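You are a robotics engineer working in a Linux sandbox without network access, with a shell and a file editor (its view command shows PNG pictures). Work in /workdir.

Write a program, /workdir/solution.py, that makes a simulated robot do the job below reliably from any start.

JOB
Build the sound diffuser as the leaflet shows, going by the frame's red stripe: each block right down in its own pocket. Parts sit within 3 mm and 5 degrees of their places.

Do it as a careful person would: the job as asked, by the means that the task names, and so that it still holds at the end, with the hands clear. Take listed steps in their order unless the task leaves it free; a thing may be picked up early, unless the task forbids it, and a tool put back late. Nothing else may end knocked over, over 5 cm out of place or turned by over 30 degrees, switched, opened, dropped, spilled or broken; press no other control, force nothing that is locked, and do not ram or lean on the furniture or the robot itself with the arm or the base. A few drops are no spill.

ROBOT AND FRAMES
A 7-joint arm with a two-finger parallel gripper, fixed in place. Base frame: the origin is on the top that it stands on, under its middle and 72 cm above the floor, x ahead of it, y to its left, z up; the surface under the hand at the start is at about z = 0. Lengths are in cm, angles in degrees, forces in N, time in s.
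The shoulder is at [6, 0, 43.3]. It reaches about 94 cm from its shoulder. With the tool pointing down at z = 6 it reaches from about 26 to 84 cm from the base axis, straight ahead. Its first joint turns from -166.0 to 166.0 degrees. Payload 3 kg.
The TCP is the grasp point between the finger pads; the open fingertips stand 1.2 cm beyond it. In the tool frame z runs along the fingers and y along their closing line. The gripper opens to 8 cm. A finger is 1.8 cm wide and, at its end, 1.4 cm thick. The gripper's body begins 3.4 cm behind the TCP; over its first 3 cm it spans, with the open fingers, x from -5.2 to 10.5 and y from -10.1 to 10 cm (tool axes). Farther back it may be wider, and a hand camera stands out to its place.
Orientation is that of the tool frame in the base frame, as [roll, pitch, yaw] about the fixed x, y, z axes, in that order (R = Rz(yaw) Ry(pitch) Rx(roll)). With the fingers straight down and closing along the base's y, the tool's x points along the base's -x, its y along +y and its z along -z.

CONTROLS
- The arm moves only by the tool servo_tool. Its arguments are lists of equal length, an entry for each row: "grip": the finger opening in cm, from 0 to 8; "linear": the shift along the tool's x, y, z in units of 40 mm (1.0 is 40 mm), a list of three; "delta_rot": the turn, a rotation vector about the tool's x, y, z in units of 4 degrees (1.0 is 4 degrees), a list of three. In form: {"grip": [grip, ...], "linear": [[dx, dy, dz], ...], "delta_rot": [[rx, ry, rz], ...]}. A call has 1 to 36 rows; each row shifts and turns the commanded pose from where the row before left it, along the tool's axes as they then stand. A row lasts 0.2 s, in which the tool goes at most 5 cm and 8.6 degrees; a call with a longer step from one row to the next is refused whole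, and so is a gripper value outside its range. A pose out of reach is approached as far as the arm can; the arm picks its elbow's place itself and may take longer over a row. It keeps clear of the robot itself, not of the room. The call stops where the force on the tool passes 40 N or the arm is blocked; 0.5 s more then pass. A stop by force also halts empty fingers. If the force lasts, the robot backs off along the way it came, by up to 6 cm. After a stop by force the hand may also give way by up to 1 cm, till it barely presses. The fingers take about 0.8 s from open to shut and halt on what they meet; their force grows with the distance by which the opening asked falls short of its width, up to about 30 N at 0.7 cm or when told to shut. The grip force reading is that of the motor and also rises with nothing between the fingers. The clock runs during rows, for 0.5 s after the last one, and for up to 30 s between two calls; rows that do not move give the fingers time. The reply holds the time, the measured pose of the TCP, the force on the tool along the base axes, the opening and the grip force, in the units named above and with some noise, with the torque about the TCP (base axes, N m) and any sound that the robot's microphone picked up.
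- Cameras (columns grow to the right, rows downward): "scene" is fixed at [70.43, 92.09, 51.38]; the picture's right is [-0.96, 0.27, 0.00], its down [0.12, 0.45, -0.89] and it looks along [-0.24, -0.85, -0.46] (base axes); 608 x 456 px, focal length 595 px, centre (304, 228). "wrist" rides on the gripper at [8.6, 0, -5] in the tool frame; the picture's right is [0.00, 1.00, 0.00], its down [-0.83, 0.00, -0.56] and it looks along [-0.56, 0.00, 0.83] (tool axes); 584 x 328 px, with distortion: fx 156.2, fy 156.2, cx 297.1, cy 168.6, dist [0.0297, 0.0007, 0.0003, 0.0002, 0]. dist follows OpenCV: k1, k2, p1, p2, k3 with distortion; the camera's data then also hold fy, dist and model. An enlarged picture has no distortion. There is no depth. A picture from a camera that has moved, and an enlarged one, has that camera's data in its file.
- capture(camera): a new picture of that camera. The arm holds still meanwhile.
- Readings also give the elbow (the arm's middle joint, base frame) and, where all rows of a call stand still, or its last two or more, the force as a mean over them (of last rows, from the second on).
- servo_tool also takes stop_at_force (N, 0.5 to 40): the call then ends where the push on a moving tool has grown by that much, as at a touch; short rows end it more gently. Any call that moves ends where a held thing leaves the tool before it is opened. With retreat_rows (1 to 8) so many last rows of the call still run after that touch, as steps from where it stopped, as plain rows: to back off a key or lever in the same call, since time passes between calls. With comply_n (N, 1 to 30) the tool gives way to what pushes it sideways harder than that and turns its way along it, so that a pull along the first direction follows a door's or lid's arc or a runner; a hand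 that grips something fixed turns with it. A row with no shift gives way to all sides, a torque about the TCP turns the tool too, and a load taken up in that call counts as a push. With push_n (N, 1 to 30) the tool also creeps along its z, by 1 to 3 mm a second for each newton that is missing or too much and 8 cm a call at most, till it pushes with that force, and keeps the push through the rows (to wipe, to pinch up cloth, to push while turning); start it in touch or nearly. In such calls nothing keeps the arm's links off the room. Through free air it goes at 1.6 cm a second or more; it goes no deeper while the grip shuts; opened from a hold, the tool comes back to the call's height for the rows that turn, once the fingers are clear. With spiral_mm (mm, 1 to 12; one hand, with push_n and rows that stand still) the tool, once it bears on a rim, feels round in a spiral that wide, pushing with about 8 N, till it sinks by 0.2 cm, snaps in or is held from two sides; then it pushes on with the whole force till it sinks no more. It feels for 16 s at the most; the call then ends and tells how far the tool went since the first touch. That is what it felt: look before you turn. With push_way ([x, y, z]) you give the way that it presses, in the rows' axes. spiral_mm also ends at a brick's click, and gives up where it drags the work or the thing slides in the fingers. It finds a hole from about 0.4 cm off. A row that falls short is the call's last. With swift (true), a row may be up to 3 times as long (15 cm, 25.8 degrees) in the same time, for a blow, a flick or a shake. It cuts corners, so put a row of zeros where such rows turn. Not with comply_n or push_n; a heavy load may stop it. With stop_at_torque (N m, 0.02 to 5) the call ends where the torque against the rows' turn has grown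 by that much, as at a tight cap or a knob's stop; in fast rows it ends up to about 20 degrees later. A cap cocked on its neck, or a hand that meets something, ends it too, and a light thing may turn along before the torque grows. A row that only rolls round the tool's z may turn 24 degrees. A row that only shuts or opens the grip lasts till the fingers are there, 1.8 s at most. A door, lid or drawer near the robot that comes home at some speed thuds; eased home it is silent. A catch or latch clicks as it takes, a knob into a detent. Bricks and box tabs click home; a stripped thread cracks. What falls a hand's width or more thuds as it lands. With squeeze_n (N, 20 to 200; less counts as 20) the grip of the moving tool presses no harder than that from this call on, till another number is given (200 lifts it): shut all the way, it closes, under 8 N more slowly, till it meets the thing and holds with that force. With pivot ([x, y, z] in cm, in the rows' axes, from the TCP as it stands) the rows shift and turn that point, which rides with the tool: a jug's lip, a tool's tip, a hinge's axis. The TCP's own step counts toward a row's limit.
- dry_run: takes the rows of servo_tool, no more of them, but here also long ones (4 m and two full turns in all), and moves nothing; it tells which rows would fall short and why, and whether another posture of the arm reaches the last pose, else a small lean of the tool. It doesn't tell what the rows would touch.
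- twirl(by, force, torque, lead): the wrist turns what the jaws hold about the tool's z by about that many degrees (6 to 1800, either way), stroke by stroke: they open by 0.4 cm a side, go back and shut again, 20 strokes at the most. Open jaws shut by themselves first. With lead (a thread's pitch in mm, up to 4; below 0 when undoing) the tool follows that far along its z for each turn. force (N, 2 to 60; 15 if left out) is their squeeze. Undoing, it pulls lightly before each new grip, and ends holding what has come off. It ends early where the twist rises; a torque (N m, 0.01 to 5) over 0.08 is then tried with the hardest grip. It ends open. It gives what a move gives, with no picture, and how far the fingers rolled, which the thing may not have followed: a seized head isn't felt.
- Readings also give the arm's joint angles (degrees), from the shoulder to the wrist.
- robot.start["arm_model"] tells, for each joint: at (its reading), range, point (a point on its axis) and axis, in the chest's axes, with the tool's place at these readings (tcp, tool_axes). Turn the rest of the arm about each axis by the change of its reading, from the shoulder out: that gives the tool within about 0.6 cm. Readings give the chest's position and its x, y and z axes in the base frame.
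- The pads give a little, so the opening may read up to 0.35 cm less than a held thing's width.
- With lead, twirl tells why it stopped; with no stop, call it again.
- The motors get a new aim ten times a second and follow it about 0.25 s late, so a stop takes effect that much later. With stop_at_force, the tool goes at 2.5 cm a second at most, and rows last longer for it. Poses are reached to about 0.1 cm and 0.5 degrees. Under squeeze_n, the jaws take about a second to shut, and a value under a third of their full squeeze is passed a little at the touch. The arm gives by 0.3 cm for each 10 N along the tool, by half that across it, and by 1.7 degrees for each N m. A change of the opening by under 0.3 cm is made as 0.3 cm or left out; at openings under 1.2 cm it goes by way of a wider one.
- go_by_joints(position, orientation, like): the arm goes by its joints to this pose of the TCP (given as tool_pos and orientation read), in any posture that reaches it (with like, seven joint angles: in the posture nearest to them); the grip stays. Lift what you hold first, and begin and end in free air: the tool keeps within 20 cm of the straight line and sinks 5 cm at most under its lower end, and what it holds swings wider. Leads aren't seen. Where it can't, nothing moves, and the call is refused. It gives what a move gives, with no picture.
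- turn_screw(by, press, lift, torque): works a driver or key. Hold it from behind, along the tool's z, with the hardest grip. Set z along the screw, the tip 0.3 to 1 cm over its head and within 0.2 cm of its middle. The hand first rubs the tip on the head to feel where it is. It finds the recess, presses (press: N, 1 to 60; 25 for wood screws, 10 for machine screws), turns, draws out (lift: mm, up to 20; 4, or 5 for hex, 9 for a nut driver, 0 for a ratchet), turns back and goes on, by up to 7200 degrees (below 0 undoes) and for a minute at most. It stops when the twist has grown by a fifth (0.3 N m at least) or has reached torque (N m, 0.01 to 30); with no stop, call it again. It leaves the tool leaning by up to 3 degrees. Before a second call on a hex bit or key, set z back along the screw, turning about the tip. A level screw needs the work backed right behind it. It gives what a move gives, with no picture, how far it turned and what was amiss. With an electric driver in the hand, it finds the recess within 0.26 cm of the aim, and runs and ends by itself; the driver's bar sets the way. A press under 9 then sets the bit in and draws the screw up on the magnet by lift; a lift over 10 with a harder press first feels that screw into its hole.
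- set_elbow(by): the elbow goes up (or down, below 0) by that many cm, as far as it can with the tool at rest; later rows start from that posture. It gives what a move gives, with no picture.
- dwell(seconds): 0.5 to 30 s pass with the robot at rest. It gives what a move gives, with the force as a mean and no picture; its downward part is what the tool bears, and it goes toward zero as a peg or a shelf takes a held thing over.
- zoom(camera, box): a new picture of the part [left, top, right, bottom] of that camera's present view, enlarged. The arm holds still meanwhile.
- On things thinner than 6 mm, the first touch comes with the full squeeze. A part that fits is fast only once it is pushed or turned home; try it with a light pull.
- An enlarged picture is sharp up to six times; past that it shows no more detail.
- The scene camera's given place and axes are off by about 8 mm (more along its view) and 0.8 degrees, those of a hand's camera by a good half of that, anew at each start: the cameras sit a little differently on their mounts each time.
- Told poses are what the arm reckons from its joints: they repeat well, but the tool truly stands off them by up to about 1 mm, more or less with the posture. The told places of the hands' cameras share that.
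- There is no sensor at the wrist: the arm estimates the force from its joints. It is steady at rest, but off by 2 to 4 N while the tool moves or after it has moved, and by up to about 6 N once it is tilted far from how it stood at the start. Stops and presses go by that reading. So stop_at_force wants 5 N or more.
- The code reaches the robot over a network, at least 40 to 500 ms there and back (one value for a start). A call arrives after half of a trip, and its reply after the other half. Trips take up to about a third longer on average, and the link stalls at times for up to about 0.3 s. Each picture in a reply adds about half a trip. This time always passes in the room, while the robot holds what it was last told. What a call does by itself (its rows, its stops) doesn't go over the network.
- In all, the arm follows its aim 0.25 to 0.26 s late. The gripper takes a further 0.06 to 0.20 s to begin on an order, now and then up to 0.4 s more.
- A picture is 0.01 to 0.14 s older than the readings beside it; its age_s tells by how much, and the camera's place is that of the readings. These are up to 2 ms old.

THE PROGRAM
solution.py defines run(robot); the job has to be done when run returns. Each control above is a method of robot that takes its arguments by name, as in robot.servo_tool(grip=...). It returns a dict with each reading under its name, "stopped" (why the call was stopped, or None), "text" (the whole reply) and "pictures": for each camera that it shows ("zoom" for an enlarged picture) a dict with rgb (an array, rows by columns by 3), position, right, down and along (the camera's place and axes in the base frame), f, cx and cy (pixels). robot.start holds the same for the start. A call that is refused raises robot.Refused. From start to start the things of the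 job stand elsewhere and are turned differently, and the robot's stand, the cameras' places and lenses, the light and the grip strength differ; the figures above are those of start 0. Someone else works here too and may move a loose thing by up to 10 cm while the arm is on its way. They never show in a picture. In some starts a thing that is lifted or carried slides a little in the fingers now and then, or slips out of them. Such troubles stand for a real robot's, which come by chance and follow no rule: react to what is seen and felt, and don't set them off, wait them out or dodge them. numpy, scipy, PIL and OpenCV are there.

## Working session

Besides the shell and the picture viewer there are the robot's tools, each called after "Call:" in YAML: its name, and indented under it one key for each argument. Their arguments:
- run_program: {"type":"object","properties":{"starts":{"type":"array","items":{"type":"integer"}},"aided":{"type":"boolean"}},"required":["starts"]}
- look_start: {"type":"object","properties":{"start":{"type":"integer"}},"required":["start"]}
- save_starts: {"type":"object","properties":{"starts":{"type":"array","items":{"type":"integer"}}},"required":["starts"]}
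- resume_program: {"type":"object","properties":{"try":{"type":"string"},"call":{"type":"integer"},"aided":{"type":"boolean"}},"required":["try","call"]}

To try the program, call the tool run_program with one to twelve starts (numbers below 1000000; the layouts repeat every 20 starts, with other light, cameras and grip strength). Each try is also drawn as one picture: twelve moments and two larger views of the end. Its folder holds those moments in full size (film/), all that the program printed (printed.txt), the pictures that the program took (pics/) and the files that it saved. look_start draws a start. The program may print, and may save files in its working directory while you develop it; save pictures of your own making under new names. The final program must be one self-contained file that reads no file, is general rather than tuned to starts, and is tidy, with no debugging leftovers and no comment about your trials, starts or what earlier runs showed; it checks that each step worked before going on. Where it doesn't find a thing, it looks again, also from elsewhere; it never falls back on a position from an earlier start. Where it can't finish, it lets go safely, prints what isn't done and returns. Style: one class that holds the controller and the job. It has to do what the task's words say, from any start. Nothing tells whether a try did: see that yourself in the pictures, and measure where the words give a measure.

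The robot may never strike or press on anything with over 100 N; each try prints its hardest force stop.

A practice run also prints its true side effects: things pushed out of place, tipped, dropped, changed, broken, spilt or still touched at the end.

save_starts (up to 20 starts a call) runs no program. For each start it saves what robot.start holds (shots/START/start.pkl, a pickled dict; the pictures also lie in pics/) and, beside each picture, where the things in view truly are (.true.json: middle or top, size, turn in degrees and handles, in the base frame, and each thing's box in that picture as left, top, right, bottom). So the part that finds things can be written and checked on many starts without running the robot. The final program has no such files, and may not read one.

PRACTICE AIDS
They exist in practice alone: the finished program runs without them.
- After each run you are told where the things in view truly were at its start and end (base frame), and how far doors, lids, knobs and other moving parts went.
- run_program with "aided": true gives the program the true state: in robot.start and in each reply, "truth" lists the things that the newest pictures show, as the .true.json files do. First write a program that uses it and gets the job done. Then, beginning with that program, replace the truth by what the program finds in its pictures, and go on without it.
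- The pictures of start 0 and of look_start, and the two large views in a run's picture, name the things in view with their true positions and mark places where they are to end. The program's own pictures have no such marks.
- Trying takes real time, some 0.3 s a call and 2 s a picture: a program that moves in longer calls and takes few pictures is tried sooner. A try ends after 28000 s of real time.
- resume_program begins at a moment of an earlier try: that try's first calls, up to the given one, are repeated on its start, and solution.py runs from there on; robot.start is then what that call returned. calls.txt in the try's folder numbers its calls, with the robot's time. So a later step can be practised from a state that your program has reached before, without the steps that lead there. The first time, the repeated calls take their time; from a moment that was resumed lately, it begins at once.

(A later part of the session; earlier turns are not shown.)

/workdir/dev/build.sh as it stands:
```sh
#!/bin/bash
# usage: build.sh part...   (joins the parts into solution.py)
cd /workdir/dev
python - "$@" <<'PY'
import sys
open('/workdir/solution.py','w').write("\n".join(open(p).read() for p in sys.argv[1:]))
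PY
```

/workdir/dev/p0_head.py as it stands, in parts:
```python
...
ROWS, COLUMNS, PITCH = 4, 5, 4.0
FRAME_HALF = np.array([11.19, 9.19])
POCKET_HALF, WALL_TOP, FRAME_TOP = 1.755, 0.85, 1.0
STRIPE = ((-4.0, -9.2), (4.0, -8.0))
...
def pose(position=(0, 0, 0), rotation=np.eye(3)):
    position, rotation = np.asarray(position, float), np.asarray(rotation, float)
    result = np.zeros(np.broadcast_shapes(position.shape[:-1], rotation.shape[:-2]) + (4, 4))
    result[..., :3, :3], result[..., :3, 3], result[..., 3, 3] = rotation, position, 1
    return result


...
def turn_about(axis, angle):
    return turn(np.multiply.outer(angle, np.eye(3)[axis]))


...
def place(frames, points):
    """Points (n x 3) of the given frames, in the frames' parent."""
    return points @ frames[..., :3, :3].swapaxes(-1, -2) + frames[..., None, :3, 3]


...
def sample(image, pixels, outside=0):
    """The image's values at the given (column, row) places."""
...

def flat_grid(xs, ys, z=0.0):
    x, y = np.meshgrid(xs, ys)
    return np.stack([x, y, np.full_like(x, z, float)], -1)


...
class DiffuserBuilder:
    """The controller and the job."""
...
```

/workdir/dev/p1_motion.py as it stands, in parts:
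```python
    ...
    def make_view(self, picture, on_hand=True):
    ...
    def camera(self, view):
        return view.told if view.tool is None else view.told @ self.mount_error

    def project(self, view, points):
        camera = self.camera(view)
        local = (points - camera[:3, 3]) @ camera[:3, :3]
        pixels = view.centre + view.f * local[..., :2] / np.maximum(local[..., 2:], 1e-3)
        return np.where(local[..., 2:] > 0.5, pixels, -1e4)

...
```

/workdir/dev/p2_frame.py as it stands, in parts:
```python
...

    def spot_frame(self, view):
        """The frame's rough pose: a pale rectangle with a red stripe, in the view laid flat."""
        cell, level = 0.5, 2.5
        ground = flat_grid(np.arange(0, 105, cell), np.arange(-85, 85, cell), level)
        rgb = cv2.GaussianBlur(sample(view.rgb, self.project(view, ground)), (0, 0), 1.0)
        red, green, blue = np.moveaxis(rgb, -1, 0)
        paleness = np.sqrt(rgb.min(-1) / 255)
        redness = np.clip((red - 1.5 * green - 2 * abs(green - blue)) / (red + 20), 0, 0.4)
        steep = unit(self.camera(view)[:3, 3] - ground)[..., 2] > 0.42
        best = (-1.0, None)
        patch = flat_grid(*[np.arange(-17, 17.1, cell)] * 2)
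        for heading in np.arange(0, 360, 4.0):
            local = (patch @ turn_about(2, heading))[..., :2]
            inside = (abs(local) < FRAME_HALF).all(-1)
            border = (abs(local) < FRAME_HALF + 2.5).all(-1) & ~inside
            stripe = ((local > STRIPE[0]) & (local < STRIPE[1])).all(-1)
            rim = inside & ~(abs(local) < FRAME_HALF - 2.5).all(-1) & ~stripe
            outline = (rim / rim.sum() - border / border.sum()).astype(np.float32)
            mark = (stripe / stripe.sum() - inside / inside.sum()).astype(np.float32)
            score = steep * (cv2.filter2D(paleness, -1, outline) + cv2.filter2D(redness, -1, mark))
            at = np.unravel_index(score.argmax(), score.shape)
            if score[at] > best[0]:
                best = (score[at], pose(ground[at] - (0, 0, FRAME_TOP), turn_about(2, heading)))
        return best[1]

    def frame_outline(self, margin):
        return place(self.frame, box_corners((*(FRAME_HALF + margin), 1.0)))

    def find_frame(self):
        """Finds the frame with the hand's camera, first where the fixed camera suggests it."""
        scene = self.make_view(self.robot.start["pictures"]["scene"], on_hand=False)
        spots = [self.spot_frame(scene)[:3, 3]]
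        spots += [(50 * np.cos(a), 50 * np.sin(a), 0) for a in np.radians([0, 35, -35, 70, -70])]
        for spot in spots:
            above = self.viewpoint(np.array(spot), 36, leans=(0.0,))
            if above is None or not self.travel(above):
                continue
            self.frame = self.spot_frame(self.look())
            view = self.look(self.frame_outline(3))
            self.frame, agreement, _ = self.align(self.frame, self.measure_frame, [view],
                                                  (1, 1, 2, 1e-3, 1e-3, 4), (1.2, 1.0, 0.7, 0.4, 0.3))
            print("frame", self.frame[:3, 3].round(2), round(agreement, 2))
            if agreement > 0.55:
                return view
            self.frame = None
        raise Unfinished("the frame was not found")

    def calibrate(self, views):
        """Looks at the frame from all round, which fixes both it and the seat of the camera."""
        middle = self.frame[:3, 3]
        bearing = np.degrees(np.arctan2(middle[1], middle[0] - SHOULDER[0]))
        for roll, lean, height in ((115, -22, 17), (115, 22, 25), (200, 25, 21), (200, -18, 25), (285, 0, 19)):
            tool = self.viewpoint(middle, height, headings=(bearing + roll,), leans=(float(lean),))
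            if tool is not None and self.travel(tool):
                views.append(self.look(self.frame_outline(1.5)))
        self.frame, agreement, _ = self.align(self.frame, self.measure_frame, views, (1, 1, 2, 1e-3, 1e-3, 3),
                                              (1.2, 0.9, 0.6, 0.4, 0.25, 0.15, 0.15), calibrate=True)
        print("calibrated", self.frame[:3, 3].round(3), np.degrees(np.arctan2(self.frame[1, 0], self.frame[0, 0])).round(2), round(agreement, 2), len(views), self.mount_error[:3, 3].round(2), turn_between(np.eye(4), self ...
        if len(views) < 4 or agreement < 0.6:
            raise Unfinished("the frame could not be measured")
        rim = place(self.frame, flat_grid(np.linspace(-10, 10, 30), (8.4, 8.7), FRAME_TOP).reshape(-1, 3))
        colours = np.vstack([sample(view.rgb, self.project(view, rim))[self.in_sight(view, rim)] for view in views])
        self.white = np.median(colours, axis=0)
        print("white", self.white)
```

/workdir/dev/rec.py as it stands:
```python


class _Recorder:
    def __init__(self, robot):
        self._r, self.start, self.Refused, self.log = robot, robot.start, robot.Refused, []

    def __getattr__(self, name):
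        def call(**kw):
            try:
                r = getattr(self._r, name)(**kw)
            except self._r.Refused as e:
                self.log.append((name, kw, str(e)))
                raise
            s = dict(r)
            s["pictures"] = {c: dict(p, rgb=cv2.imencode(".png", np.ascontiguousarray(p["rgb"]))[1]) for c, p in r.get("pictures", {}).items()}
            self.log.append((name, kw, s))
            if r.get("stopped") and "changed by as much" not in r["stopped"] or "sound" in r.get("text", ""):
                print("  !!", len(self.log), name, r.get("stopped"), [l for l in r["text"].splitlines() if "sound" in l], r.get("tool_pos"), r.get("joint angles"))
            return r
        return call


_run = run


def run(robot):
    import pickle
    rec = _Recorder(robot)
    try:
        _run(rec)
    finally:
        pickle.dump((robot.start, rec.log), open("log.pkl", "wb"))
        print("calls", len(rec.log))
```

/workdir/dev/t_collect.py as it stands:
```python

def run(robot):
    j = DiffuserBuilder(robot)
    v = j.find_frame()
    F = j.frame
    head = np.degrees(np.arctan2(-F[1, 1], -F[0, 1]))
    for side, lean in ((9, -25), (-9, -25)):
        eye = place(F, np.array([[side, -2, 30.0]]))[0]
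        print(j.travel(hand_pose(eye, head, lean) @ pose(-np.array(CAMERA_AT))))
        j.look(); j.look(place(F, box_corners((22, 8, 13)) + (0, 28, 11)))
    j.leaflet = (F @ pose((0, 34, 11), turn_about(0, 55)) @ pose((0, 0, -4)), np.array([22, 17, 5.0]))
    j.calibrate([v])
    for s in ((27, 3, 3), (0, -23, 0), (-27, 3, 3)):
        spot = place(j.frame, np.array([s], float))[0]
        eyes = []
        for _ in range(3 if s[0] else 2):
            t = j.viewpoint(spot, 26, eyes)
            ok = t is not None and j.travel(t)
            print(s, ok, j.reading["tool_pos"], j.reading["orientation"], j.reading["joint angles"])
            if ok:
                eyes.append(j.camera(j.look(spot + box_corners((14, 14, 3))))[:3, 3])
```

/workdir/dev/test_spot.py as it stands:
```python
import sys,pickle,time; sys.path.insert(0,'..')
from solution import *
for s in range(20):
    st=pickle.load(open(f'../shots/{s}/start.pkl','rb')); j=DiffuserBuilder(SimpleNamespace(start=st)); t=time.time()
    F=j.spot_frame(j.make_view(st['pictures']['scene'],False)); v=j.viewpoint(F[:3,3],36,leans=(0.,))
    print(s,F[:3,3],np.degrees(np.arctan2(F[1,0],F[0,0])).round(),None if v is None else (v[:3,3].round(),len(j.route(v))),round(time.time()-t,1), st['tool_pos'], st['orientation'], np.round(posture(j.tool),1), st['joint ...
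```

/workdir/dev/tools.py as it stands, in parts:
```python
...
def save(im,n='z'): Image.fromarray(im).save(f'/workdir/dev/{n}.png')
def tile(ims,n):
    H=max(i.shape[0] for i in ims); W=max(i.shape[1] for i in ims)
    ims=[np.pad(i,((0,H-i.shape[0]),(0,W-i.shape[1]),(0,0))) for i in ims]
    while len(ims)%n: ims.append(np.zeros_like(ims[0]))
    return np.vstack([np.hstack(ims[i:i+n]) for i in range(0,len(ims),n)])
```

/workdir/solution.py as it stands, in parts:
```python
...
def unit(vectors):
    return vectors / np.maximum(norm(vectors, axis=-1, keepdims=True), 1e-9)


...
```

```bash
cd /workdir/dev; python - <<'EOF'
import sys,pickle,time; sys.path.insert(0,'..')
from solution import *
import tools
ims=[]
for s in range(20):
    st=pickle.load(open(f'../shots/{s}/start.pkl','rb')); p=st['pictures']['scene']
    print(s,np.round(p['position']),round(p['f']),unit(np.array(p['position'])-(56,18,2))[2].round(2))
    if s in (3,4,7,15,17,10): ims.append(p['rgb'])
tools.save(tools.tile(ims,3))
EOF
```

```text
0 [70. 92. 51.] 595 0.55
1 [102. 117.  58.] 626 0.46
2 [80. 94. 50.] 591 0.51
3 [95. 91. 47.] 603 0.48
4 [102.  86.  39.] 578 0.42
5 [90. 92. 53.] 556 0.53
6 [96. 89. 42.] 600 0.44
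7 [ 94. 126.  59.] 626 0.45
8 [89. 95. 37.] 626 0.39
9 [97. 82. 52.] 552 0.55
10 [96. 90. 40.] 605 0.42
11 [81. 94. 52.] 591 0.53
12 [ 99. 125.  54.] 626 0.41
13 [91. 90. 48.] 584 0.5
14 [86. 90. 53.] 576 0.54
15 [96. 83. 48.] 596 0.52
16 [87. 94. 43.] 602 0.45
17 [ 98. 121.  67.] 626 0.51
18 [100.  86.  48.] 594 0.5
19 [100. 123.  64.] 626 0.48
```

View /workdir/dev/z.png

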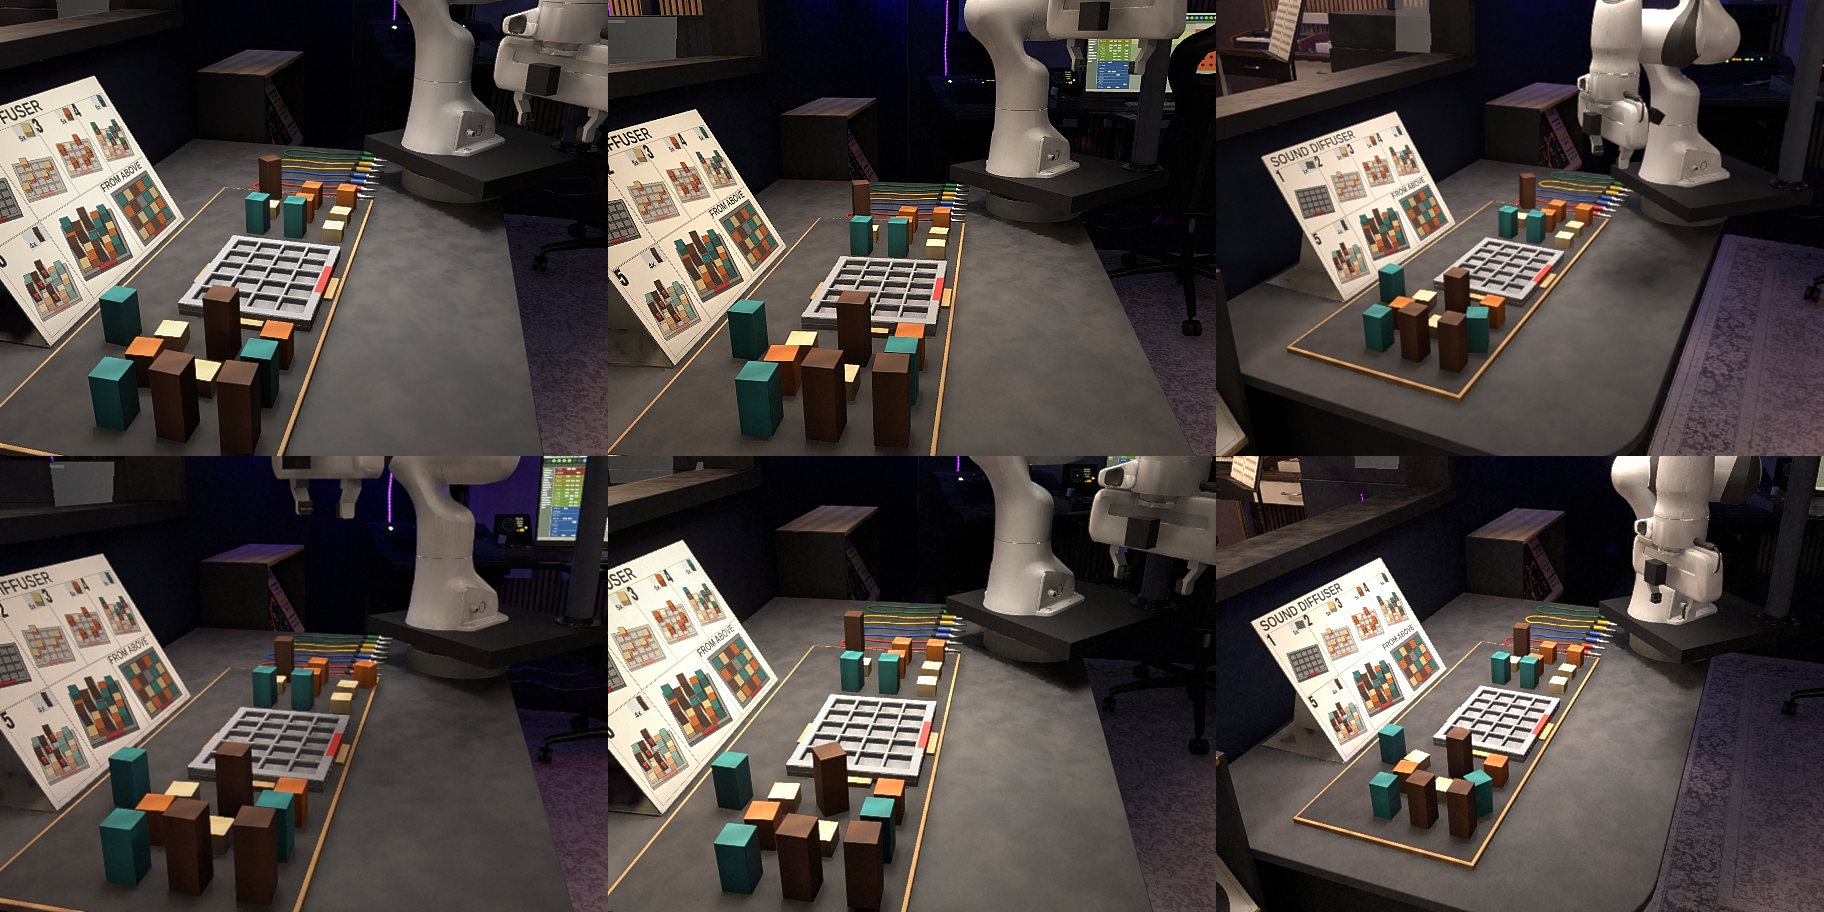

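```bash
cd /workdir/dev; python - <<'EOF'
s=open('p2_frame.py').read()
s=s.replace("""        steep = unit(self.camera(view)[:3, 3] - ground)[..., 2] > 0.42
""","""        likely = (unit(self.camera(view)[:3, 3] - ground)[..., 2] > 0.3) & (abs(norm(ground, axis=-1) - 55) < 25)
""")
s=s.replace("""            outline = (rim / rim.sum() - border / border.sum()).astype(np.float32)
""","""            hollow = (abs((local + (2.5 * PITCH, 2 * PITCH)) % PITCH - PITCH / 2) < 1.4).all(-1) & inside
            walls = inside & ~hollow
            outline = (rim / rim.sum() - border / border.sum()
                       + 2 * (walls / walls.sum() - hollow / hollow.sum())).astype(np.float32)
""")
s=s.replace("score = steep *","score = likely *")
open('p2_frame.py','w').write(s)
EOF
./build.sh p0_head.py p1_motion.py p2_frame.py t_collect.py rec.py; python test_spot.py | cut -c1-70
```

```text
0 [53.  17.   1.5] -136.0 (array([53.,  1., 32.]), 8) 1.0 [48.49, -2.8
1 [52.5 14.5  1.5] -136.0 (array([46., 24., 32.]), 10) 0.9 [51.56, 21.
2 [54.5 16.5  1.5] -136.0 (array([48.,  8., 32.]), 7) 0.8 [48.23, 5.41
3 [55.  17.   1.5] -136.0 (array([53., 28., 32.]), 20) 0.8 [22.84, 39.
4 [54.  18.5  1.5] -136.0 (array([52., 30., 32.]), 16) 0.8 [28.23, 35.
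5 [55.  16.5  1.5] -136.0 (array([44., 18., 32.]), 19) 0.8 [20.06, 42.
6 [57.  18.   1.5] -136.0 (array([57.,  2., 32.]), 11) 0.8 [54.06, -3.
7 [53.5 15.5  1.5] -136.0 (array([47., 24., 32.]), 13) 0.9 [37.24, 25.
8 [54.5 14.5  1.5] -136.0 (array([45., 14., 32.]), 8) 0.8 [46.79, 12.7
9 [51.5 14.   1.5] -136.0 (array([40., 16., 32.]), 18) 0.8 [20.28, 44.
10 [54.  17.   1.5] -136.0 (array([47., 26., 32.]), 9) 0.8 [51.09, 22.
11 [55.  16.5  1.5] -140.0 (array([53., 28., 32.]), 16) 0.8 [26.19, 37
12 [53.  17.   1.5] -136.0 (array([46., 26., 32.]), 8) 0.8 [49.77, 24.
13 [57.  18.   1.5] -136.0 (array([50.,  9., 32.]), 9) 0.8 [50.69, 9.4
14 [56.5 19.   1.5] -136.0 (array([50., 28., 32.]), 10) 0.8 [44.87, 33
15 [53.  14.   1.5] -136.0 (array([51., 25., 32.]), 19) 0.8 [22.18, 39
16 [55.5 18.   1.5] -136.0 (array([49., 27., 32.]), 8) 0.8 [50.73, 23.
17 [56.  16.5  1.5] -136.0 (array([54., 28., 32.]), 17) 0.8 [30.99, 36
18 [55.  18.   1.5] -136.0 (array([55.,  2., 32.]), 12) 0.8 [50.87, -3
19 [56.  18.   1.5] -136.0 (array([54., 29., 32.]), 19) 0.8 [19.51, 37
```

Call:
run_program:
  starts: [3]

```text
start 3: the program ran to its end; ended at 100 s after 42 calls; force stops 0; side effects: none; picture: runs/006_start3/film.png
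truly, at the start (base frame, cm): teal diffuser block middle [79.3, 22.5, 4.5], turned -140.0 degrees; cream diffuser block middle [44.3, -3.0, 2.5], turned -133.0 degrees; brown diffuser block middle [69.7, 32.1, 5.5], turned -137.0 degrees; orange diffuser block middle [79.3, 32.1, 3.5], turned -130.0 degrees; teal diffuser block middle [69.7, 41.7, 4.5], turned -134.0 degrees; orange diffuser block middle [34.6, -3.0, 3.5], turned -138.0 degrees; brown diffuser block middle [39.6, -10.9, 5.5], turned 94.0 degrees; teal diffuser block middle [44.3, 6.6, 4.5], turned -135.0 degrees; cream diffuser block middle [34.6, 6.6, 2.5], turned -139.0 degrees; brown diffuser block middle [74.5, 46.5, 5.5], turned -132.0 degrees; cream diffuser block middle [74.5, 36.9, 2.5], turned -136.0 degrees; teal diffuser block middle [49.1, 1.8, 4.5], turned -140.0 degrees; cream diffuser block middle [39.5, 11.5, 2.5], turned -133.0 degrees; orange diffuser block middle [29.8, 1.8, 3.5], turned -137.0 degrees; cream diffuser block middle [74.5, 27.3, 2.5], turned -130.0 degrees; orange diffuser block middle [64.9, 36.9, 3.5], turned -134.0 degrees
truly, at the end (base frame, cm): teal diffuser block middle [79.3, 22.5, 4.5], turned -140.0 degrees; cream diffuser block middle [44.3, -3.0, 2.5], turned -133.0 degrees; brown diffuser block middle [69.7, 32.1, 5.5], turned -137.0 degrees; orange diffuser block middle [79.3, 32.1, 3.5], turned -130.0 degrees; teal diffuser block middle [69.7, 41.7, 4.5], turned -134.0 degrees; orange diffuser block middle [34.6, -3.0, 3.5], turned -138.0 degrees; brown diffuser block middle [39.6, -10.9, 5.5], turned 94.0 degrees; teal diffuser block middle [44.3, 6.6, 4.5], turned -135.0 degrees; cream diffuser block middle [34.6, 6.6, 2.5], turned -139.0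 degrees; brown diffuser block middle [74.5, 46.5, 5.5], turned -132.0 degrees; cream diffuser block middle [74.5, 36.9, 2.5], turned -136.0 degrees; teal diffuser block middle [49.1, 1.8, 4.5], turned -140.0 degrees; cream diffuser block middle [39.5, 11.5, 2.5], turned -133.0 degrees; orange diffuser block middle [29.8, 1.8, 3.5], turned -137.0 degrees; cream diffuser block middle [74.5, 27.3, 2.5], turned -130.0 degrees; orange diffuser block middle [64.9, 36.9, 3.5], turned -134.0 degrees
frame [29.89 -2.44  1.77] 0.11
frame [56.77 19.65  2.02] 0.13
frame [57.21 18.66  2.65] 0.95
True
True
calibrated [56.941 19.481  2.098] 45.08 0.93 6 [ 0.23 -0.32  0.04] [0.65 0.45 0.18]
white [216.50293 138.64062 136.41016]
(27, 3, 3) True [69.62, 35.08, 26.03] [180.0, 0.0, -59.9] [-6.1, 55.5, 50.7, 79.1, -44.3, 66.1, -69.9]
(27, 3, 3) True [68.42, 50.43, 23.47] [179.9, -19.9, -30.3] [22.7, 66.5, 40.1, 54.5, -60.0, 70.5, -85.9]
(27, 3, 3) True [58.68, 48.14, 25.99] [-179.7, 0.1, -119.8] [8.8, 50.2, 45.5, 84.2, -38.7, 61.7, 2.2]
(0, -23, 0) True [69.42, 14.05, 23.04] [-180.0, -0.1, -150.2] [-23.8, 40.4, 40.9, 102.7, -33.7, 49.9, 3.1]
(0, -23, 0) True [74.2, -3.79, 22.97] [179.8, -0.1, -150.0] [-34.6, 44.7, 37.9, 93.8, -32.5, 53.2, -14.7]
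(-27, 3, 3) True [36.69, -4.55, 25.94] [-180.0, 0.1, -150.0] [-43.9, -27.9, 44.8, 170.2, 34.7, 35.4, -62.0]
(-27, 3, 3) True [50.16, 1.52, 23.41] [-179.9, -19.8, -119.9] [-58.1, 19.4, 64.1, 137.8, -42.1, 54.9, -22.3]
(-27, 3, 3) True [34.78, 16.92, 23.4] [-179.8, -20.3, -149.8] [-75.6, 12.9, 103.4, 153.7, -16.3, 51.3, 12.9]
calls 42
```

```bash
cd /workdir/dev; cat >> tools.py <<'EOF'
def load(run):
    import glob
    d=glob.glob(f'/workdir/runs/{run:03d}_*')[0]
    start,log=pickle.load(open(d+'/log.pkl','rb'))
    for n,kw,r in log:
        if isinstance(r,dict):
            for p in r['pictures'].values(): p['rgb']=cv2.imdecode(p['rgb'],1)
    return start,log
def shots(log):
    "list of (index, picture, last reading)"
    out=[];last=None
    for i,(n,kw,r) in enumerate(log):
        if not isinstance(r,dict): continue
        if 'tool_pos' in r: last=r
        for p in r['pictures'].values(): out.append((i,p,last))
    return out
EOF
python - <<'EOF'
import tools
st,log=tools.load(6); S=tools.shots(log)
print(len(S),[ (i,p['rgb'].shape[:2],round(p['f'])) for i,p,_ in S])
tools.save(tools.tile([p['rgb'] for _,p,_ in S[:12]],3))
EOF
```

```text
23 [(1, (327, 584), 161), (2, (327, 584), 348), (4, (327, 584), 161), (5, (327, 584), 384), (7, (327, 584), 161), (8, (327, 584), 668), (10, (327, 584), 161), (11, (327, 584), 292), (13, (327, 584), 161), (14, (327, 584), 292), (17, (327, 584), 227), (19, (327, 584), 330), (21, (327, 584), 229), (23, (327, 584), 341), (25, (327, 584), 252), (27, (327, 584), 233), (29, (327, 584), 228), (31, (327, 584), 237), (33, (327, 584), 250), (35, (327, 584), 234), (37, (327, 584), 235), (39, (327, 584), 213), (41, (327, 584), 212)]
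```

View /workdir/dev/z.png

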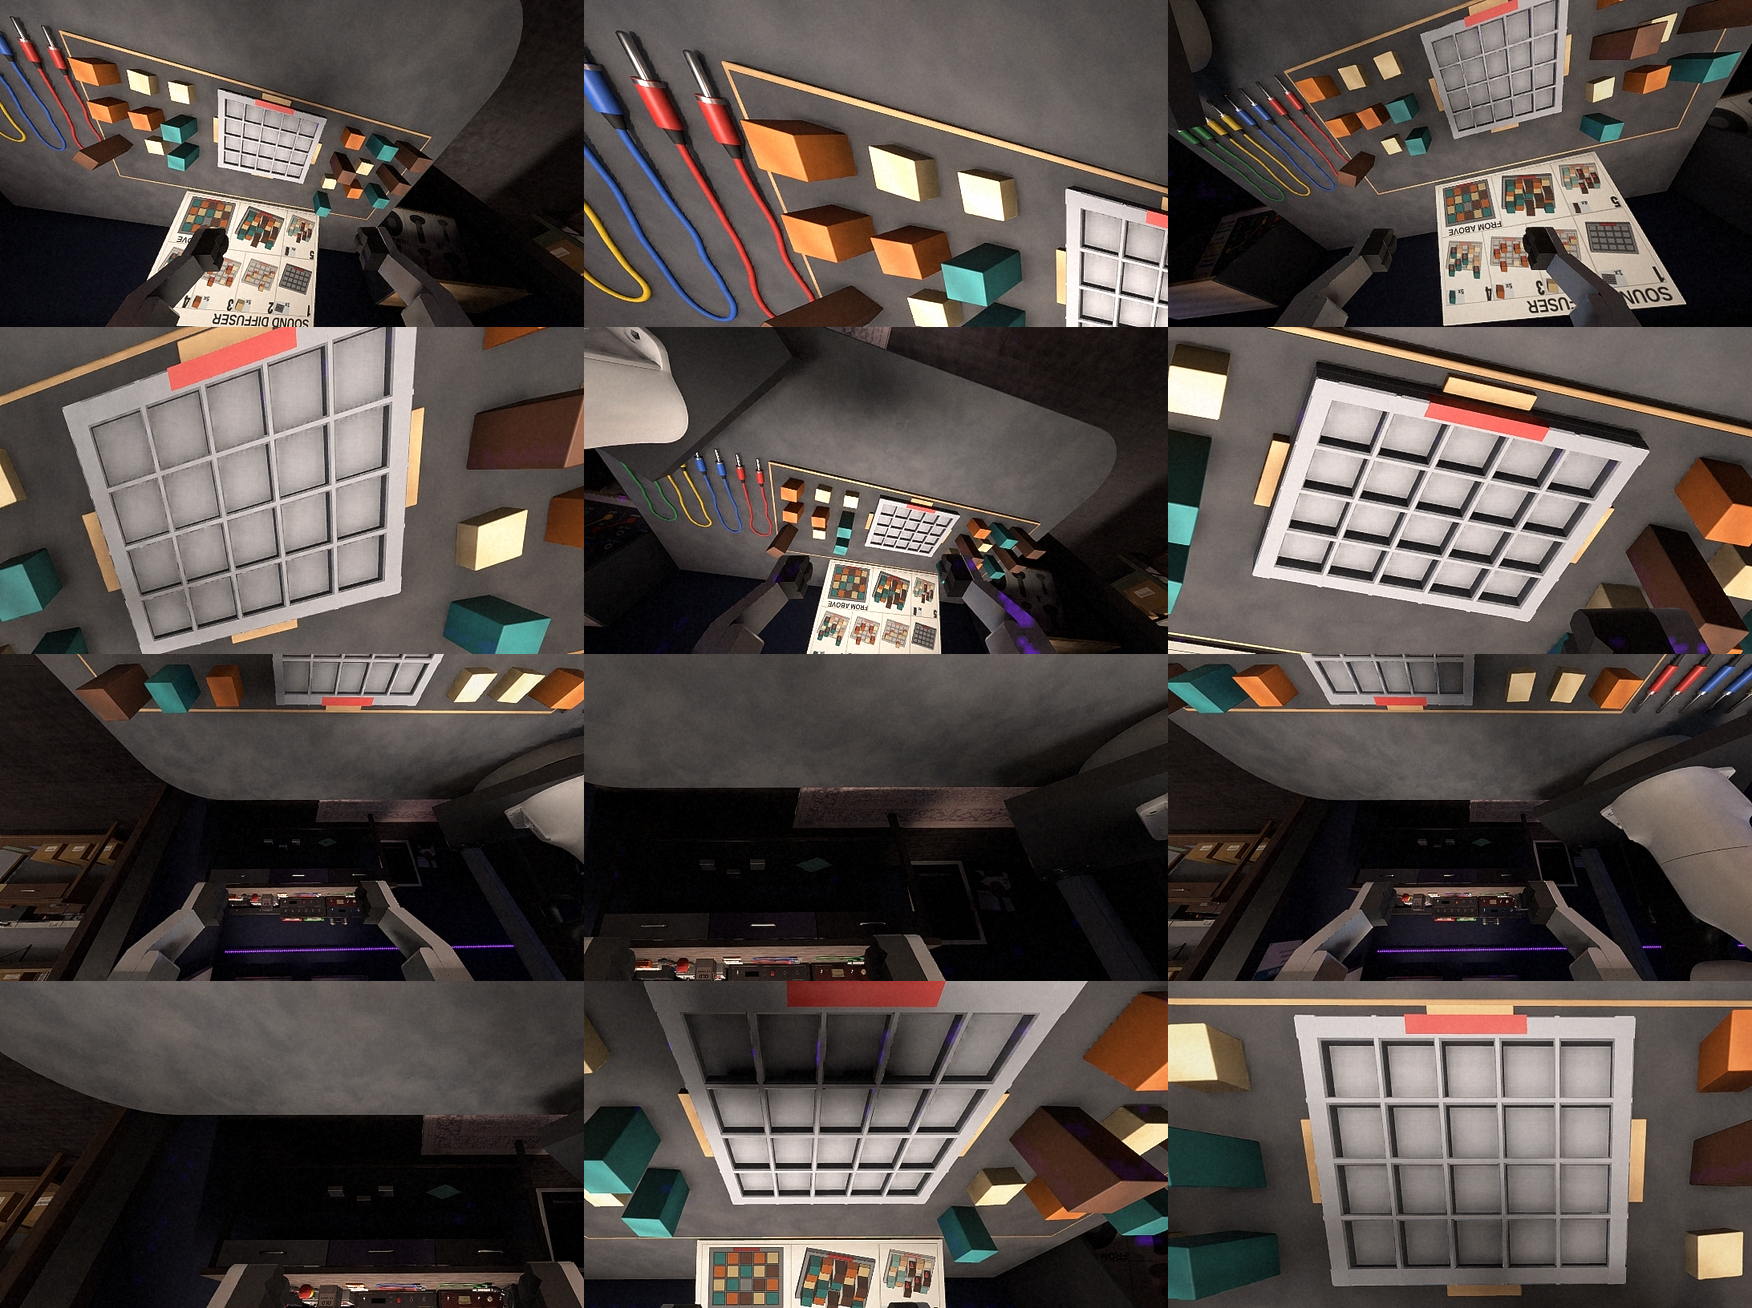

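```bash
cd /workdir/dev; python - <<'EOF'
s=open('p2_frame.py').read()
a=s.index("    def spot_frame"); b=s.index("    def frame_outline")
s=s[:a]+'''    def spot_frame(self, view):
        """The frame's rough pose: a pale grid with a red stripe, in the view laid flat."""
        cell, level = 0.4, 2.6
        ground = flat_grid(np.arange(0, 100, cell), np.arange(-85, 85, cell), level)
        rgb = sample(view.rgb, self.project(view, ground))
        pale = np.sqrt(rgb.min(-1) / 255)
        edgy = np.minimum(abs(pale - cv2.GaussianBlur(pale, (0, 0), 2.0)), 0.05)
        red = redness(rgb)
        likely = (unit(self.camera(view)[:3, 3] - ground)[..., 2] > 0.3) & (abs(norm(ground, axis=-1) - 55) < 25)
        patch = flat_grid(*[np.arange(-42, 43) * cell] * 2)

        def contrast(image, here, there):
            return cv2.filter2D(image, -1, (here / here.sum() - there / there.sum()).astype(np.float32))

        best = (-1.0, None)
        for heading in np.arange(0, 360, 4.0):
            local = (patch @ turn_about(2, heading))[..., :2]
            inside = (abs(local) < FRAME_HALF).all(-1)
            border = (abs(local) < FRAME_HALF + 2.5).all(-1) & ~inside
            stripe = ((local > STRIPE[0]) & (local < STRIPE[1])).all(-1)
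            hollow = (abs((local + (2.5 * PITCH, 2 * PITCH)) % PITCH - PITCH / 2) < 1.2).all(-1) & inside
            score = likely * (contrast(pale, inside, border) + 0.5 * contrast(red, stripe, inside)
                              + 8 * contrast(edgy, inside & ~hollow, hollow))
            at = np.unravel_index(score.argmax(), score.shape)
            if score[at] > best[0]:
                best = (score[at], pose(ground[at] - (0, 0, FRAME_TOP), turn_about(2, heading)))
        return best[1]

    def stripe_redness(self, view, frame):
        stripe = flat_grid(np.linspace(-3, 3, 13), (-8.8, -8.6, -8.4), FRAME_TOP)
        return np.median(redness(sample(view.rgb, self.project(view, place(frame, stripe)))))

'''+s[b:]
s=s.replace('''            if agreement > 0.55:
                return view
''','''            sides = [self.frame, self.frame @ pose(rotation=turn_about(2, 180))]
            red = [self.stripe_redness(view, side) for side in sides]
            if agreement > 0.55 and max(red) > min(red) + 0.1:
                self.frame = sides[np.argmax(red)]
                return view
''')
s=s.replace("np.linspace(-10, 10, 30), (8.4, 8.7)","np.linspace(-10, 10, 30), (8.4, 8.7)")
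open('p2_frame.py','w').write(s)
s=open('p0_head.py').read()
s=s.replace('''def flat_grid(''','''def redness(rgb):
    red, green, blue = np.moveaxis(rgb, -1, 0)
    return np.clip((red - green - 2 * abs(green - blue)) / (red + green + 30), 0, 0.4)


def flat_grid(''')
open('p0_head.py','w').write(s)
EOF
./build.sh p0_head.py p1_motion.py p2_frame.py t_collect.py rec.py; python test_spot.py | cut -c1-70
python - <<'EOF'
import sys; sys.path.insert(0,'..')
from solution import *
import tools
st,log=tools.load(6); S=tools.shots(log)
j=DiffuserBuilder(SimpleNamespace(start=st))
for i,p,r in S:
    j.reading=r; F=j.spot_frame(j.make_view(p)); print(i,F[:3,3].round(1),np.degrees(np.arctan2(F[1,0],F[0,0])).round())
for s in range(20):
    import pickle
    st=pickle.load(open(f'../shots/{s}/start.pkl','rb')); j=DiffuserBuilder(SimpleNamespace(start=st)); p=st['pictures']['wrist']
    F=j.spot_frame(j.make_view(p)); print(s,F[:3,3].round(1),np.degrees(np.arctan2(F[1,0],F[0,0])).round(),end=' | ')
EOF
```

```text
0 [53.6 17.8  1.6] -136.0 (array([53.,  2., 33.]), 9) 1.7 [48.49, -2.8
1 [52.4 14.6  1.6] -136.0 (array([45., 24., 33.]), 10) 1.7 [51.56, 21.
2 [55.2 17.   1.6] -136.0 (array([48.,  8., 33.]), 7) 1.7 [48.23, 5.41
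3 [79.6 -7.   1.6] 176.0 (array([68., -5., 33.]), 31) 1.8 [22.84, 39.2
4 [ 73.2 -25.4   1.6] 60.0 (array([ 64., -18.,  33.]), 29) 1.8 [28.23,
5 [55.6 17.   1.6] -136.0 (array([44., 19., 33.]), 19) 1.7 [20.06, 42.
6 [57.2 18.2  1.6] -136.0 (array([57.,  3., 33.]), 12) 1.7 [54.06, -3.
7 [53.6 15.8  1.6] -136.0 (array([47., 25., 33.]), 13) 1.7 [37.24, 25.
8 [58.8 47.4  1.6] -28.0 (array([57., 36., 33.]), 16) 1.7 [46.79, 12.7
9 [52.4 14.6  1.6] -136.0 (array([41., 16., 33.]), 18) 1.8 [20.28, 44.
10 [54.  17.   1.6] -136.0 (array([47., 26., 33.]), 9) 1.7 [51.09, 22.
11 [55.6 17.   1.6] -136.0 (array([54., 28., 33.]), 16) 1.8 [26.19, 37
12 [53.2 17.   1.6] -136.0 (array([46., 26., 33.]), 8) 1.7 [49.77, 24.
13 [57.6 18.6  1.6] -136.0 (array([51., 10., 33.]), 9) 1.7 [50.69, 9.4
14 [57.2 19.8  1.6] -136.0 (array([50., 29., 33.]), 10) 1.7 [44.87, 33
15 [ 73.2 -26.2   1.6] 80.0 (array([ 64., -19.,  33.]), 33) 1.7 [22.18
16 [55.6 18.2  1.6] -136.0 (array([49., 27., 33.]), 8) 1.6 [50.73, 23.
17 [55.6 17.4  1.6] -136.0 (array([54., 29., 33.]), 17) 1.7 [30.99, 36
18 [ 76.  -21.4   1.6] 76.0 (array([ 69., -12.,  33.]), 16) 1.8 [50.87
19 [56.8 18.6  1.6] -136.0 (array([55., 30., 33.]), 20) 2.0 [19.51, 37
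1 [57.2 18.6  1.6] -136.0
2 [45.6 15.   1.6] 148.0
4 [56.8 19.   1.6] -136.0
5 [56.8 19.   1.6] -136.0
7 [57.6 18.6  1.6] -136.0
8 [57.6  5.4  1.6] 148.0
10 [28.8  9.8  1.6] -148.0
11 [54.4 51.4  1.6] 132.0
13 [51.2 32.6  1.6] 44.0
14 [42.  39.   1.6] 136.0
17 [56.8 18.6  1.6] -136.0
19 [65.2 27.4  1.6] -44.0
21 [48.  34.6  1.6] 44.0
23 [57.6 19.8  1.6] -136.0
25 [66.8 26.2  1.6] 156.0
27 [57.2 21.   1.6] -136.0
29 [56.4 19.8  1.6] -136.0
31 [54.4 43.8  1.6] 152.0
33 [ 78.8 -12.2   1.6] 164.0
35 [60.4 22.2  1.6] -108.0
37 [ 66.8 -16.2   1.6] -160.0
39 [ 55.2 -16.6   1.6] 48.0
41 [44.4 18.6  1.6] 120.0
0 [53.6 17.   1.6] -136.0 | 1 [52.8 15.4  1.6] -136.0 | 2 [56.8 19.4  1.6] -136.0 | 3 [31.6 -9.   1.6] -44.0 | 4 [57.2 20.2  1.6] -136.0 | 5 [57.6 20.6  1.6] -132.0 | 6 [44.4 33.8  1.6] 44.0 | 7 [56.4 19.4  1.6] -136.0 | 8 [56.4 19.   1.6] -136.0 | 9 [48.8 11.8  1.6] -136.0 | 10 [57.6 19.4  1.6] -136.0 | 11 [ 28.  -13.8   1.6] -140.0 | 12 [56.8 19.   1.6] -136.0 | 13 [57.2 20.2  1.6] -136.0 | 14 [56.8 18.6  1.6] -136.0 | 15 [57.2  0.6  1.6] 136.0 | 16 [57.2 19.   1.6] -136.0 | 17 [ 52.4 -31.    1.6] -48.0 | 18 [56.  20.6  1.6] -136.0 | 19 [ 27.2 -13.    1.6] -136.0 | 
```

```bash
cd /workdir/dev; python - <<'EOF'
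s=open('p2_frame.py').read()
a=s.index("    def spot_frame"); b=s.index("    def stripe_redness")
s=s[:a]+'''    def spot_frame(self, view):
        """The frame's rough pose: a pale grid with a red stripe, in the view laid flat."""
        cell, level = 0.4, 2.6
        ground = flat_grid(np.arange(0, 100, cell), np.arange(-85, 85, cell), level)
        rgb = sample(view.rgb, self.project(view, ground))
        pale = np.sqrt(rgb.min(-1) / 255)
        edgy = np.minimum(abs(pale - cv2.GaussianBlur(pale, (0, 0), 2.0)), 0.05)
        red = redness(rgb)
        patch = flat_grid(*[np.arange(-42, 43) * cell] * 2)

        def contrast(image, here, there, most):
            kernel = (here / here.sum() - there / there.sum()).astype(np.float32)
            return np.tanh(np.maximum(cv2.filter2D(image, -1, kernel), 0) / most)

        best = (-1.0, None)
        for heading in np.arange(0, 360, 4.0):
            local = (patch @ turn_about(2, heading))[..., :2]
            inside = (abs(local) < FRAME_HALF).all(-1)
            border = (abs(local) < FRAME_HALF + 2.5).all(-1) & ~inside
            stripe = ((local > STRIPE[0]) & (local < STRIPE[1])).all(-1)
            hollow = (abs((local + (2.5 * PITCH, 2 * PITCH)) % PITCH - PITCH / 2) < 1.2).all(-1) & inside
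            score = (contrast(pale, inside, border, 0.2) * contrast(red, stripe, inside, 0.2)
                     * contrast(edgy, inside & ~hollow, hollow, 0.03))
            at = np.unravel_index(score.argmax(), score.shape)
            if score[at] > best[0]:
                best = (score[at], pose(ground[at] - (0, 0, FRAME_TOP), turn_about(2, heading)))
        self.dbg=best[0]
        return best[1]

'''+s[b:]
open('p2_frame.py','w').write(s)
EOF
./build.sh p0_head.py p1_motion.py p2_frame.py t_collect.py rec.py
python - <<'EOF'
import sys; sys.path.insert(0,'..')
from solution import *
import tools
st,log=tools.load(6); S=tools.shots(log)
j=DiffuserBuilder(SimpleNamespace(start=st))
def show(i,F): print(i,F[:2,3].round(1),np.degrees(np.arctan2(F[1,0],F[0,0])).round(),round(float(j.dbg),2),end=' | ')
for i,p,r in S[:15]:
    j.reading=r; show(i,j.spot_frame(j.make_view(p)))
import pickle
for cam in ('scene','wrist'):
  print()
  for s in range(20):
    st=pickle.load(open(f'../shots/{s}/start.pkl','rb')); j=DiffuserBuilder(SimpleNamespace(start=st)); p=st['pictures'][cam]
    show(s,j.spot_frame(j.make_view(p)))
EOF
```

```text
1 [57.2 19. ] -136.0 0.18 | 2 [ 30.8 -11.8] -136.0 0.07 | 4 [56.8 19. ] -136.0 0.26 | 5 [56.4 18.6] -136.0 0.24 | 7 [57.2 18.6] -136.0 0.08 | 8 [53.6 14.6] -140.0 0.04 | 10 [72.4 54.2] 136.0 0.02 | 11 [52.4 52.6] -136.0 0.02 | 13 [18.8  1.8] 44.0 0.04 | 14 [60.4 61. ] 164.0 0.02 | 17 [58.4 20.2] -136.0 0.09 | 19 [57.2 19.4] -136.0 0.13 | 21 [58.  19.8] -136.0 0.15 | 23 [57.2 19.4] -136.0 0.17 | 25 [56.4 20.2] -132.0 0.08 | 
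0 [ 86.  -13.4] 48.0 0.04 | 1 [74.4 -8.6] 180.0 0.04 | 2 [63.6 43.8] 76.0 0.04 | 3 [ 21.2 -15.8] 140.0 0.04 | 4 [ 73.2 -25.4] 60.0 0.05 | 5 [56.  17.8] -132.0 0.03 | 6 [ 72.4 -80.6] -96.0 0.05 | 7 [ 17.6 -14.6] 144.0 0.03 | 8 [ 82.8 -45.4] 80.0 0.08 | 9 [52.8 15. ] -136.0 0.06 | 10 [ 71.6 -77.8] -96.0 0.07 | 11 [ 87.6 -17.8] 48.0 0.04 | 12 [ 76.4 -26.6] 64.0 0.04 | 13 [86.8  1.4] -88.0 0.05 | 14 [ 22. -13.] 144.0 0.04 | 15 [74.4 -9. ] 176.0 0.04 | 16 [ 83.2 -21.4] 44.0 0.06 | 17 [ 20.4 -16.2] 148.0 0.04 | 18 [ 76. -21.] 72.0 0.05 | 19 [85.6  1. ] -92.0 0.03 | 
0 [53.2 16.6] -136.0 0.12 | 1 [52.8 15.4] -136.0 0.21 | 2 [56.8 19.4] -136.0 0.17 | 3 [ 34.8 -12.2] -44.0 0.07 | 4 [ 24.  -14.2] 136.0 0.12 | 5 [ 16.8 -10.6] 132.0 0.12 | 6 [45.2 34.6] 44.0 0.06 | 7 [55.6 18.2] -136.0 0.07 | 8 [56.4 19. ] -136.0 0.25 | 9 [51.2 15. ] -136.0 0.05 | 10 [57.6 19.4] -136.0 0.22 | 11 [ 28.  -13.8] -140.0 0.1 | 12 [56.8 19. ] -136.0 0.21 | 13 [57.2 20.6] -136.0 0.13 | 14 [56.8 18.6] -136.0 0.13 | 15 [57.6  1. ] 136.0 0.04 | 16 [57.2 19. ] -136.0 0.15 | 17 [56.4 17.8] -136.0 0.08 | 18 [55.6 20.2] -132.0 0.08 | 19 [15.2 -0.2] 48.0 0.08 | 
```

```bash
cd /workdir/dev; python - <<'EOF'
import sys; sys.path.insert(0,'..')
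from solution import *
import tools,pickle
st,log=tools.load(6); S=tools.shots(log)
j=DiffuserBuilder(SimpleNamespace(start=st))
F=pose((57.04,19.56,2.1),turn_about(2,-135))
ps=[S[0][1],S[4][1]]+[pickle.load(open(f'../shots/{s}/start.pkl','rb'))['pictures']['scene'] for s in (3,4,7)]
ims=[]
for p in ps:
    v=j.make_view(p); g=place(F,flat_grid(np.arange(-18,18,.4),np.arange(-18,18,.4),.5))
    rgb=sample(v.rgb,j.project(v,g)); pale=np.sqrt(rgb.min(-1)/255); edgy=np.minimum(abs(pale - cv2.GaussianBlur(pale, (0, 0), 2.0)), 0.1)
    r=redness(rgb)
    ims.append(cv2.resize(np.vstack([rgb,np.dstack([edgy*2550]*3),np.dstack([r*600]*3)]).astype(np.uint8),None,fx=3,fy=3,interpolation=0))
tools.save(tools.tile(ims,5))
EOF
```

```text
(no output)
```

View /workdir/dev/z.png

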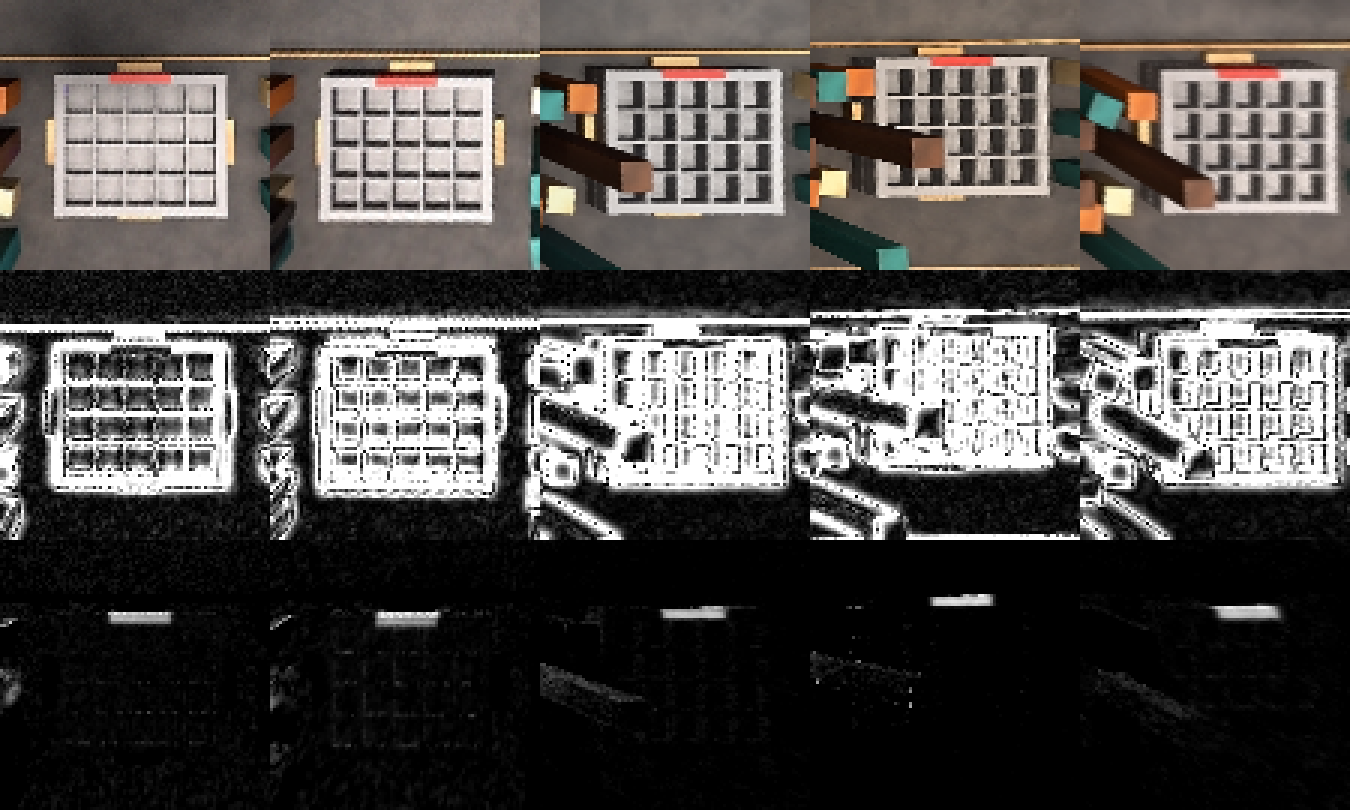

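```bash
cd /workdir/dev; python - <<'EOF'
s=open('p2_frame.py').read()
a=s.index("    def spot_frame"); b=s.index("    def stripe_redness")
s=s[:a]+'''    def spot_frame(self, view):
        """The frame's rough pose: a pale rim with a red stripe, in the view laid flat."""
        cell, level = 0.4, 3.0
        ground = flat_grid(np.arange(0, 100, cell), np.arange(-85, 85, cell), level)
        rgb = sample(view.rgb, self.project(view, ground))
        pale, red = np.sqrt(rgb.min(-1) / 255), redness(rgb)
        patch = flat_grid(*[np.arange(-42, 43) * cell] * 2)

        def contrast(image, here, there):
            kernel = (here / here.sum() - there / there.sum()).astype(np.float32)
            return np.tanh(np.maximum(cv2.filter2D(image, -1, kernel), 0) / 0.2)

        best = (-1.0, None)
        for heading in np.arange(0, 360, 4.0):
            local = (patch @ turn_about(2, heading))[..., :2]
            beyond = abs(local) - FRAME_HALF
            stripe = ((local > STRIPE[0]) & (local < STRIPE[1])).all(-1)
            rim, border = abs(beyond.max(-1) + 0.6) < 0.6, abs(beyond.max(-1) - 1.0) < 0.8
            score = contrast(red, stripe, beyond.max(-1) < 2) ** 2
            for axis, sign in product((0, 1), (-1, 1)):
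                side = (beyond.argmax(-1) == axis) & (sign * local[..., axis] > 0)
                score *= contrast(pale, rim & side & ~stripe, border & side)
            at = np.unravel_index(score.argmax(), score.shape)
            if score[at] > best[0]:
                best = (score[at], pose(ground[at] - (0, 0, FRAME_TOP), turn_about(2, heading)))
        self.dbg=best[0]
        return best[1]

'''+s[b:]
open('p2_frame.py','w').write(s)
EOF
./build.sh p0_head.py p1_motion.py p2_frame.py t_collect.py rec.py
cat > test_spot.py <<'EOF'
import sys; sys.path.insert(0,'..')
from solution import *
import tools
st,log=tools.load(6); S=tools.shots(log)
j=DiffuserBuilder(SimpleNamespace(start=st))
def show(i,F): print(i,F[:2,3].round(1),np.degrees(np.arctan2(F[1,0],F[0,0])).round(),round(float(j.dbg),2),end=' | ')
for i,p,r in S[:15]:
    j.reading=r; show(i,j.spot_frame(j.make_view(p)))
import pickle
for cam in ('scene',):
  print()
  for s in range(20):
    st=pickle.load(open(f'../shots/{s}/start.pkl','rb')); j=DiffuserBuilder(SimpleNamespace(start=st)); p=st['pictures'][cam]
    show(s,j.spot_frame(j.make_view(p)))
EOF
time python test_spot.py
```

```text
1 [57.2 18.6] -136.0 0.41 | 2 [34.  -0.2] -60.0 0.03 | 4 [56.8 18.6] -136.0 0.38 | 5 [56.8 18.6] -136.0 0.49 | 7 [57.6 18.6] -136.0 0.35 | 8 [57.6 18.6] -136.0 0.43 | 10 [71.2 55. ] 148.0 0.0 | 11 [51.2 50.6] -140.0 0.0 | 13 [22.   4.2] 40.0 0.0 | 14 [22. 25.] -120.0 0.0 | 17 [57.2 18.6] -136.0 0.41 | 19 [56.8 18.6] -136.0 0.34 | 21 [57.6 19.4] -136.0 0.29 | 23 [58.  19.8] -136.0 0.57 | 25 [56.8 20.6] -136.0 0.35 | 
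0 [53.6 18.2] -136.0 0.44 | 1 [53.2 15.8] -136.0 0.58 | 2 [55.6 17.8] -136.0 0.59 | 3 [56.  17.8] -136.0 0.34 | 4 [55.2 19.8] -136.0 0.56 | 5 [56.  17.4] -136.0 0.48 | 6 [58. 19.] -136.0 0.51 | 7 [54.8 17. ] -136.0 0.32 | 8 [56.4 15.8] -136.0 0.12 | 9 [52.4 15. ] -136.0 0.53 | 10 [55.2 18.2] -136.0 0.48 | 11 [56.  17.4] -136.0 0.52 | 12 [54.4 18.2] -136.0 0.47 | 13 [57.6 19. ] -136.0 0.48 | 14 [57.6 20.2] -136.0 0.57 | 15 [53.6 15. ] -136.0 0.4 | 16 [56.4 19.4] -136.0 0.57 | 17 [56.4 18.2] -136.0 0.4 | 18 [56. 19.] -136.0 0.56 | 19 [57.2 19.4] -136.0 0.54 | 
real	1m56.072s
user	1m55.952s
sys	0m0.316s
```

```bash
cd /workdir/dev; sed -i '/self.dbg=/d' p2_frame.py; ./build.sh p0_head.py p1_motion.py p2_frame.py t_collect.py rec.py
```

```text
(no output)
```

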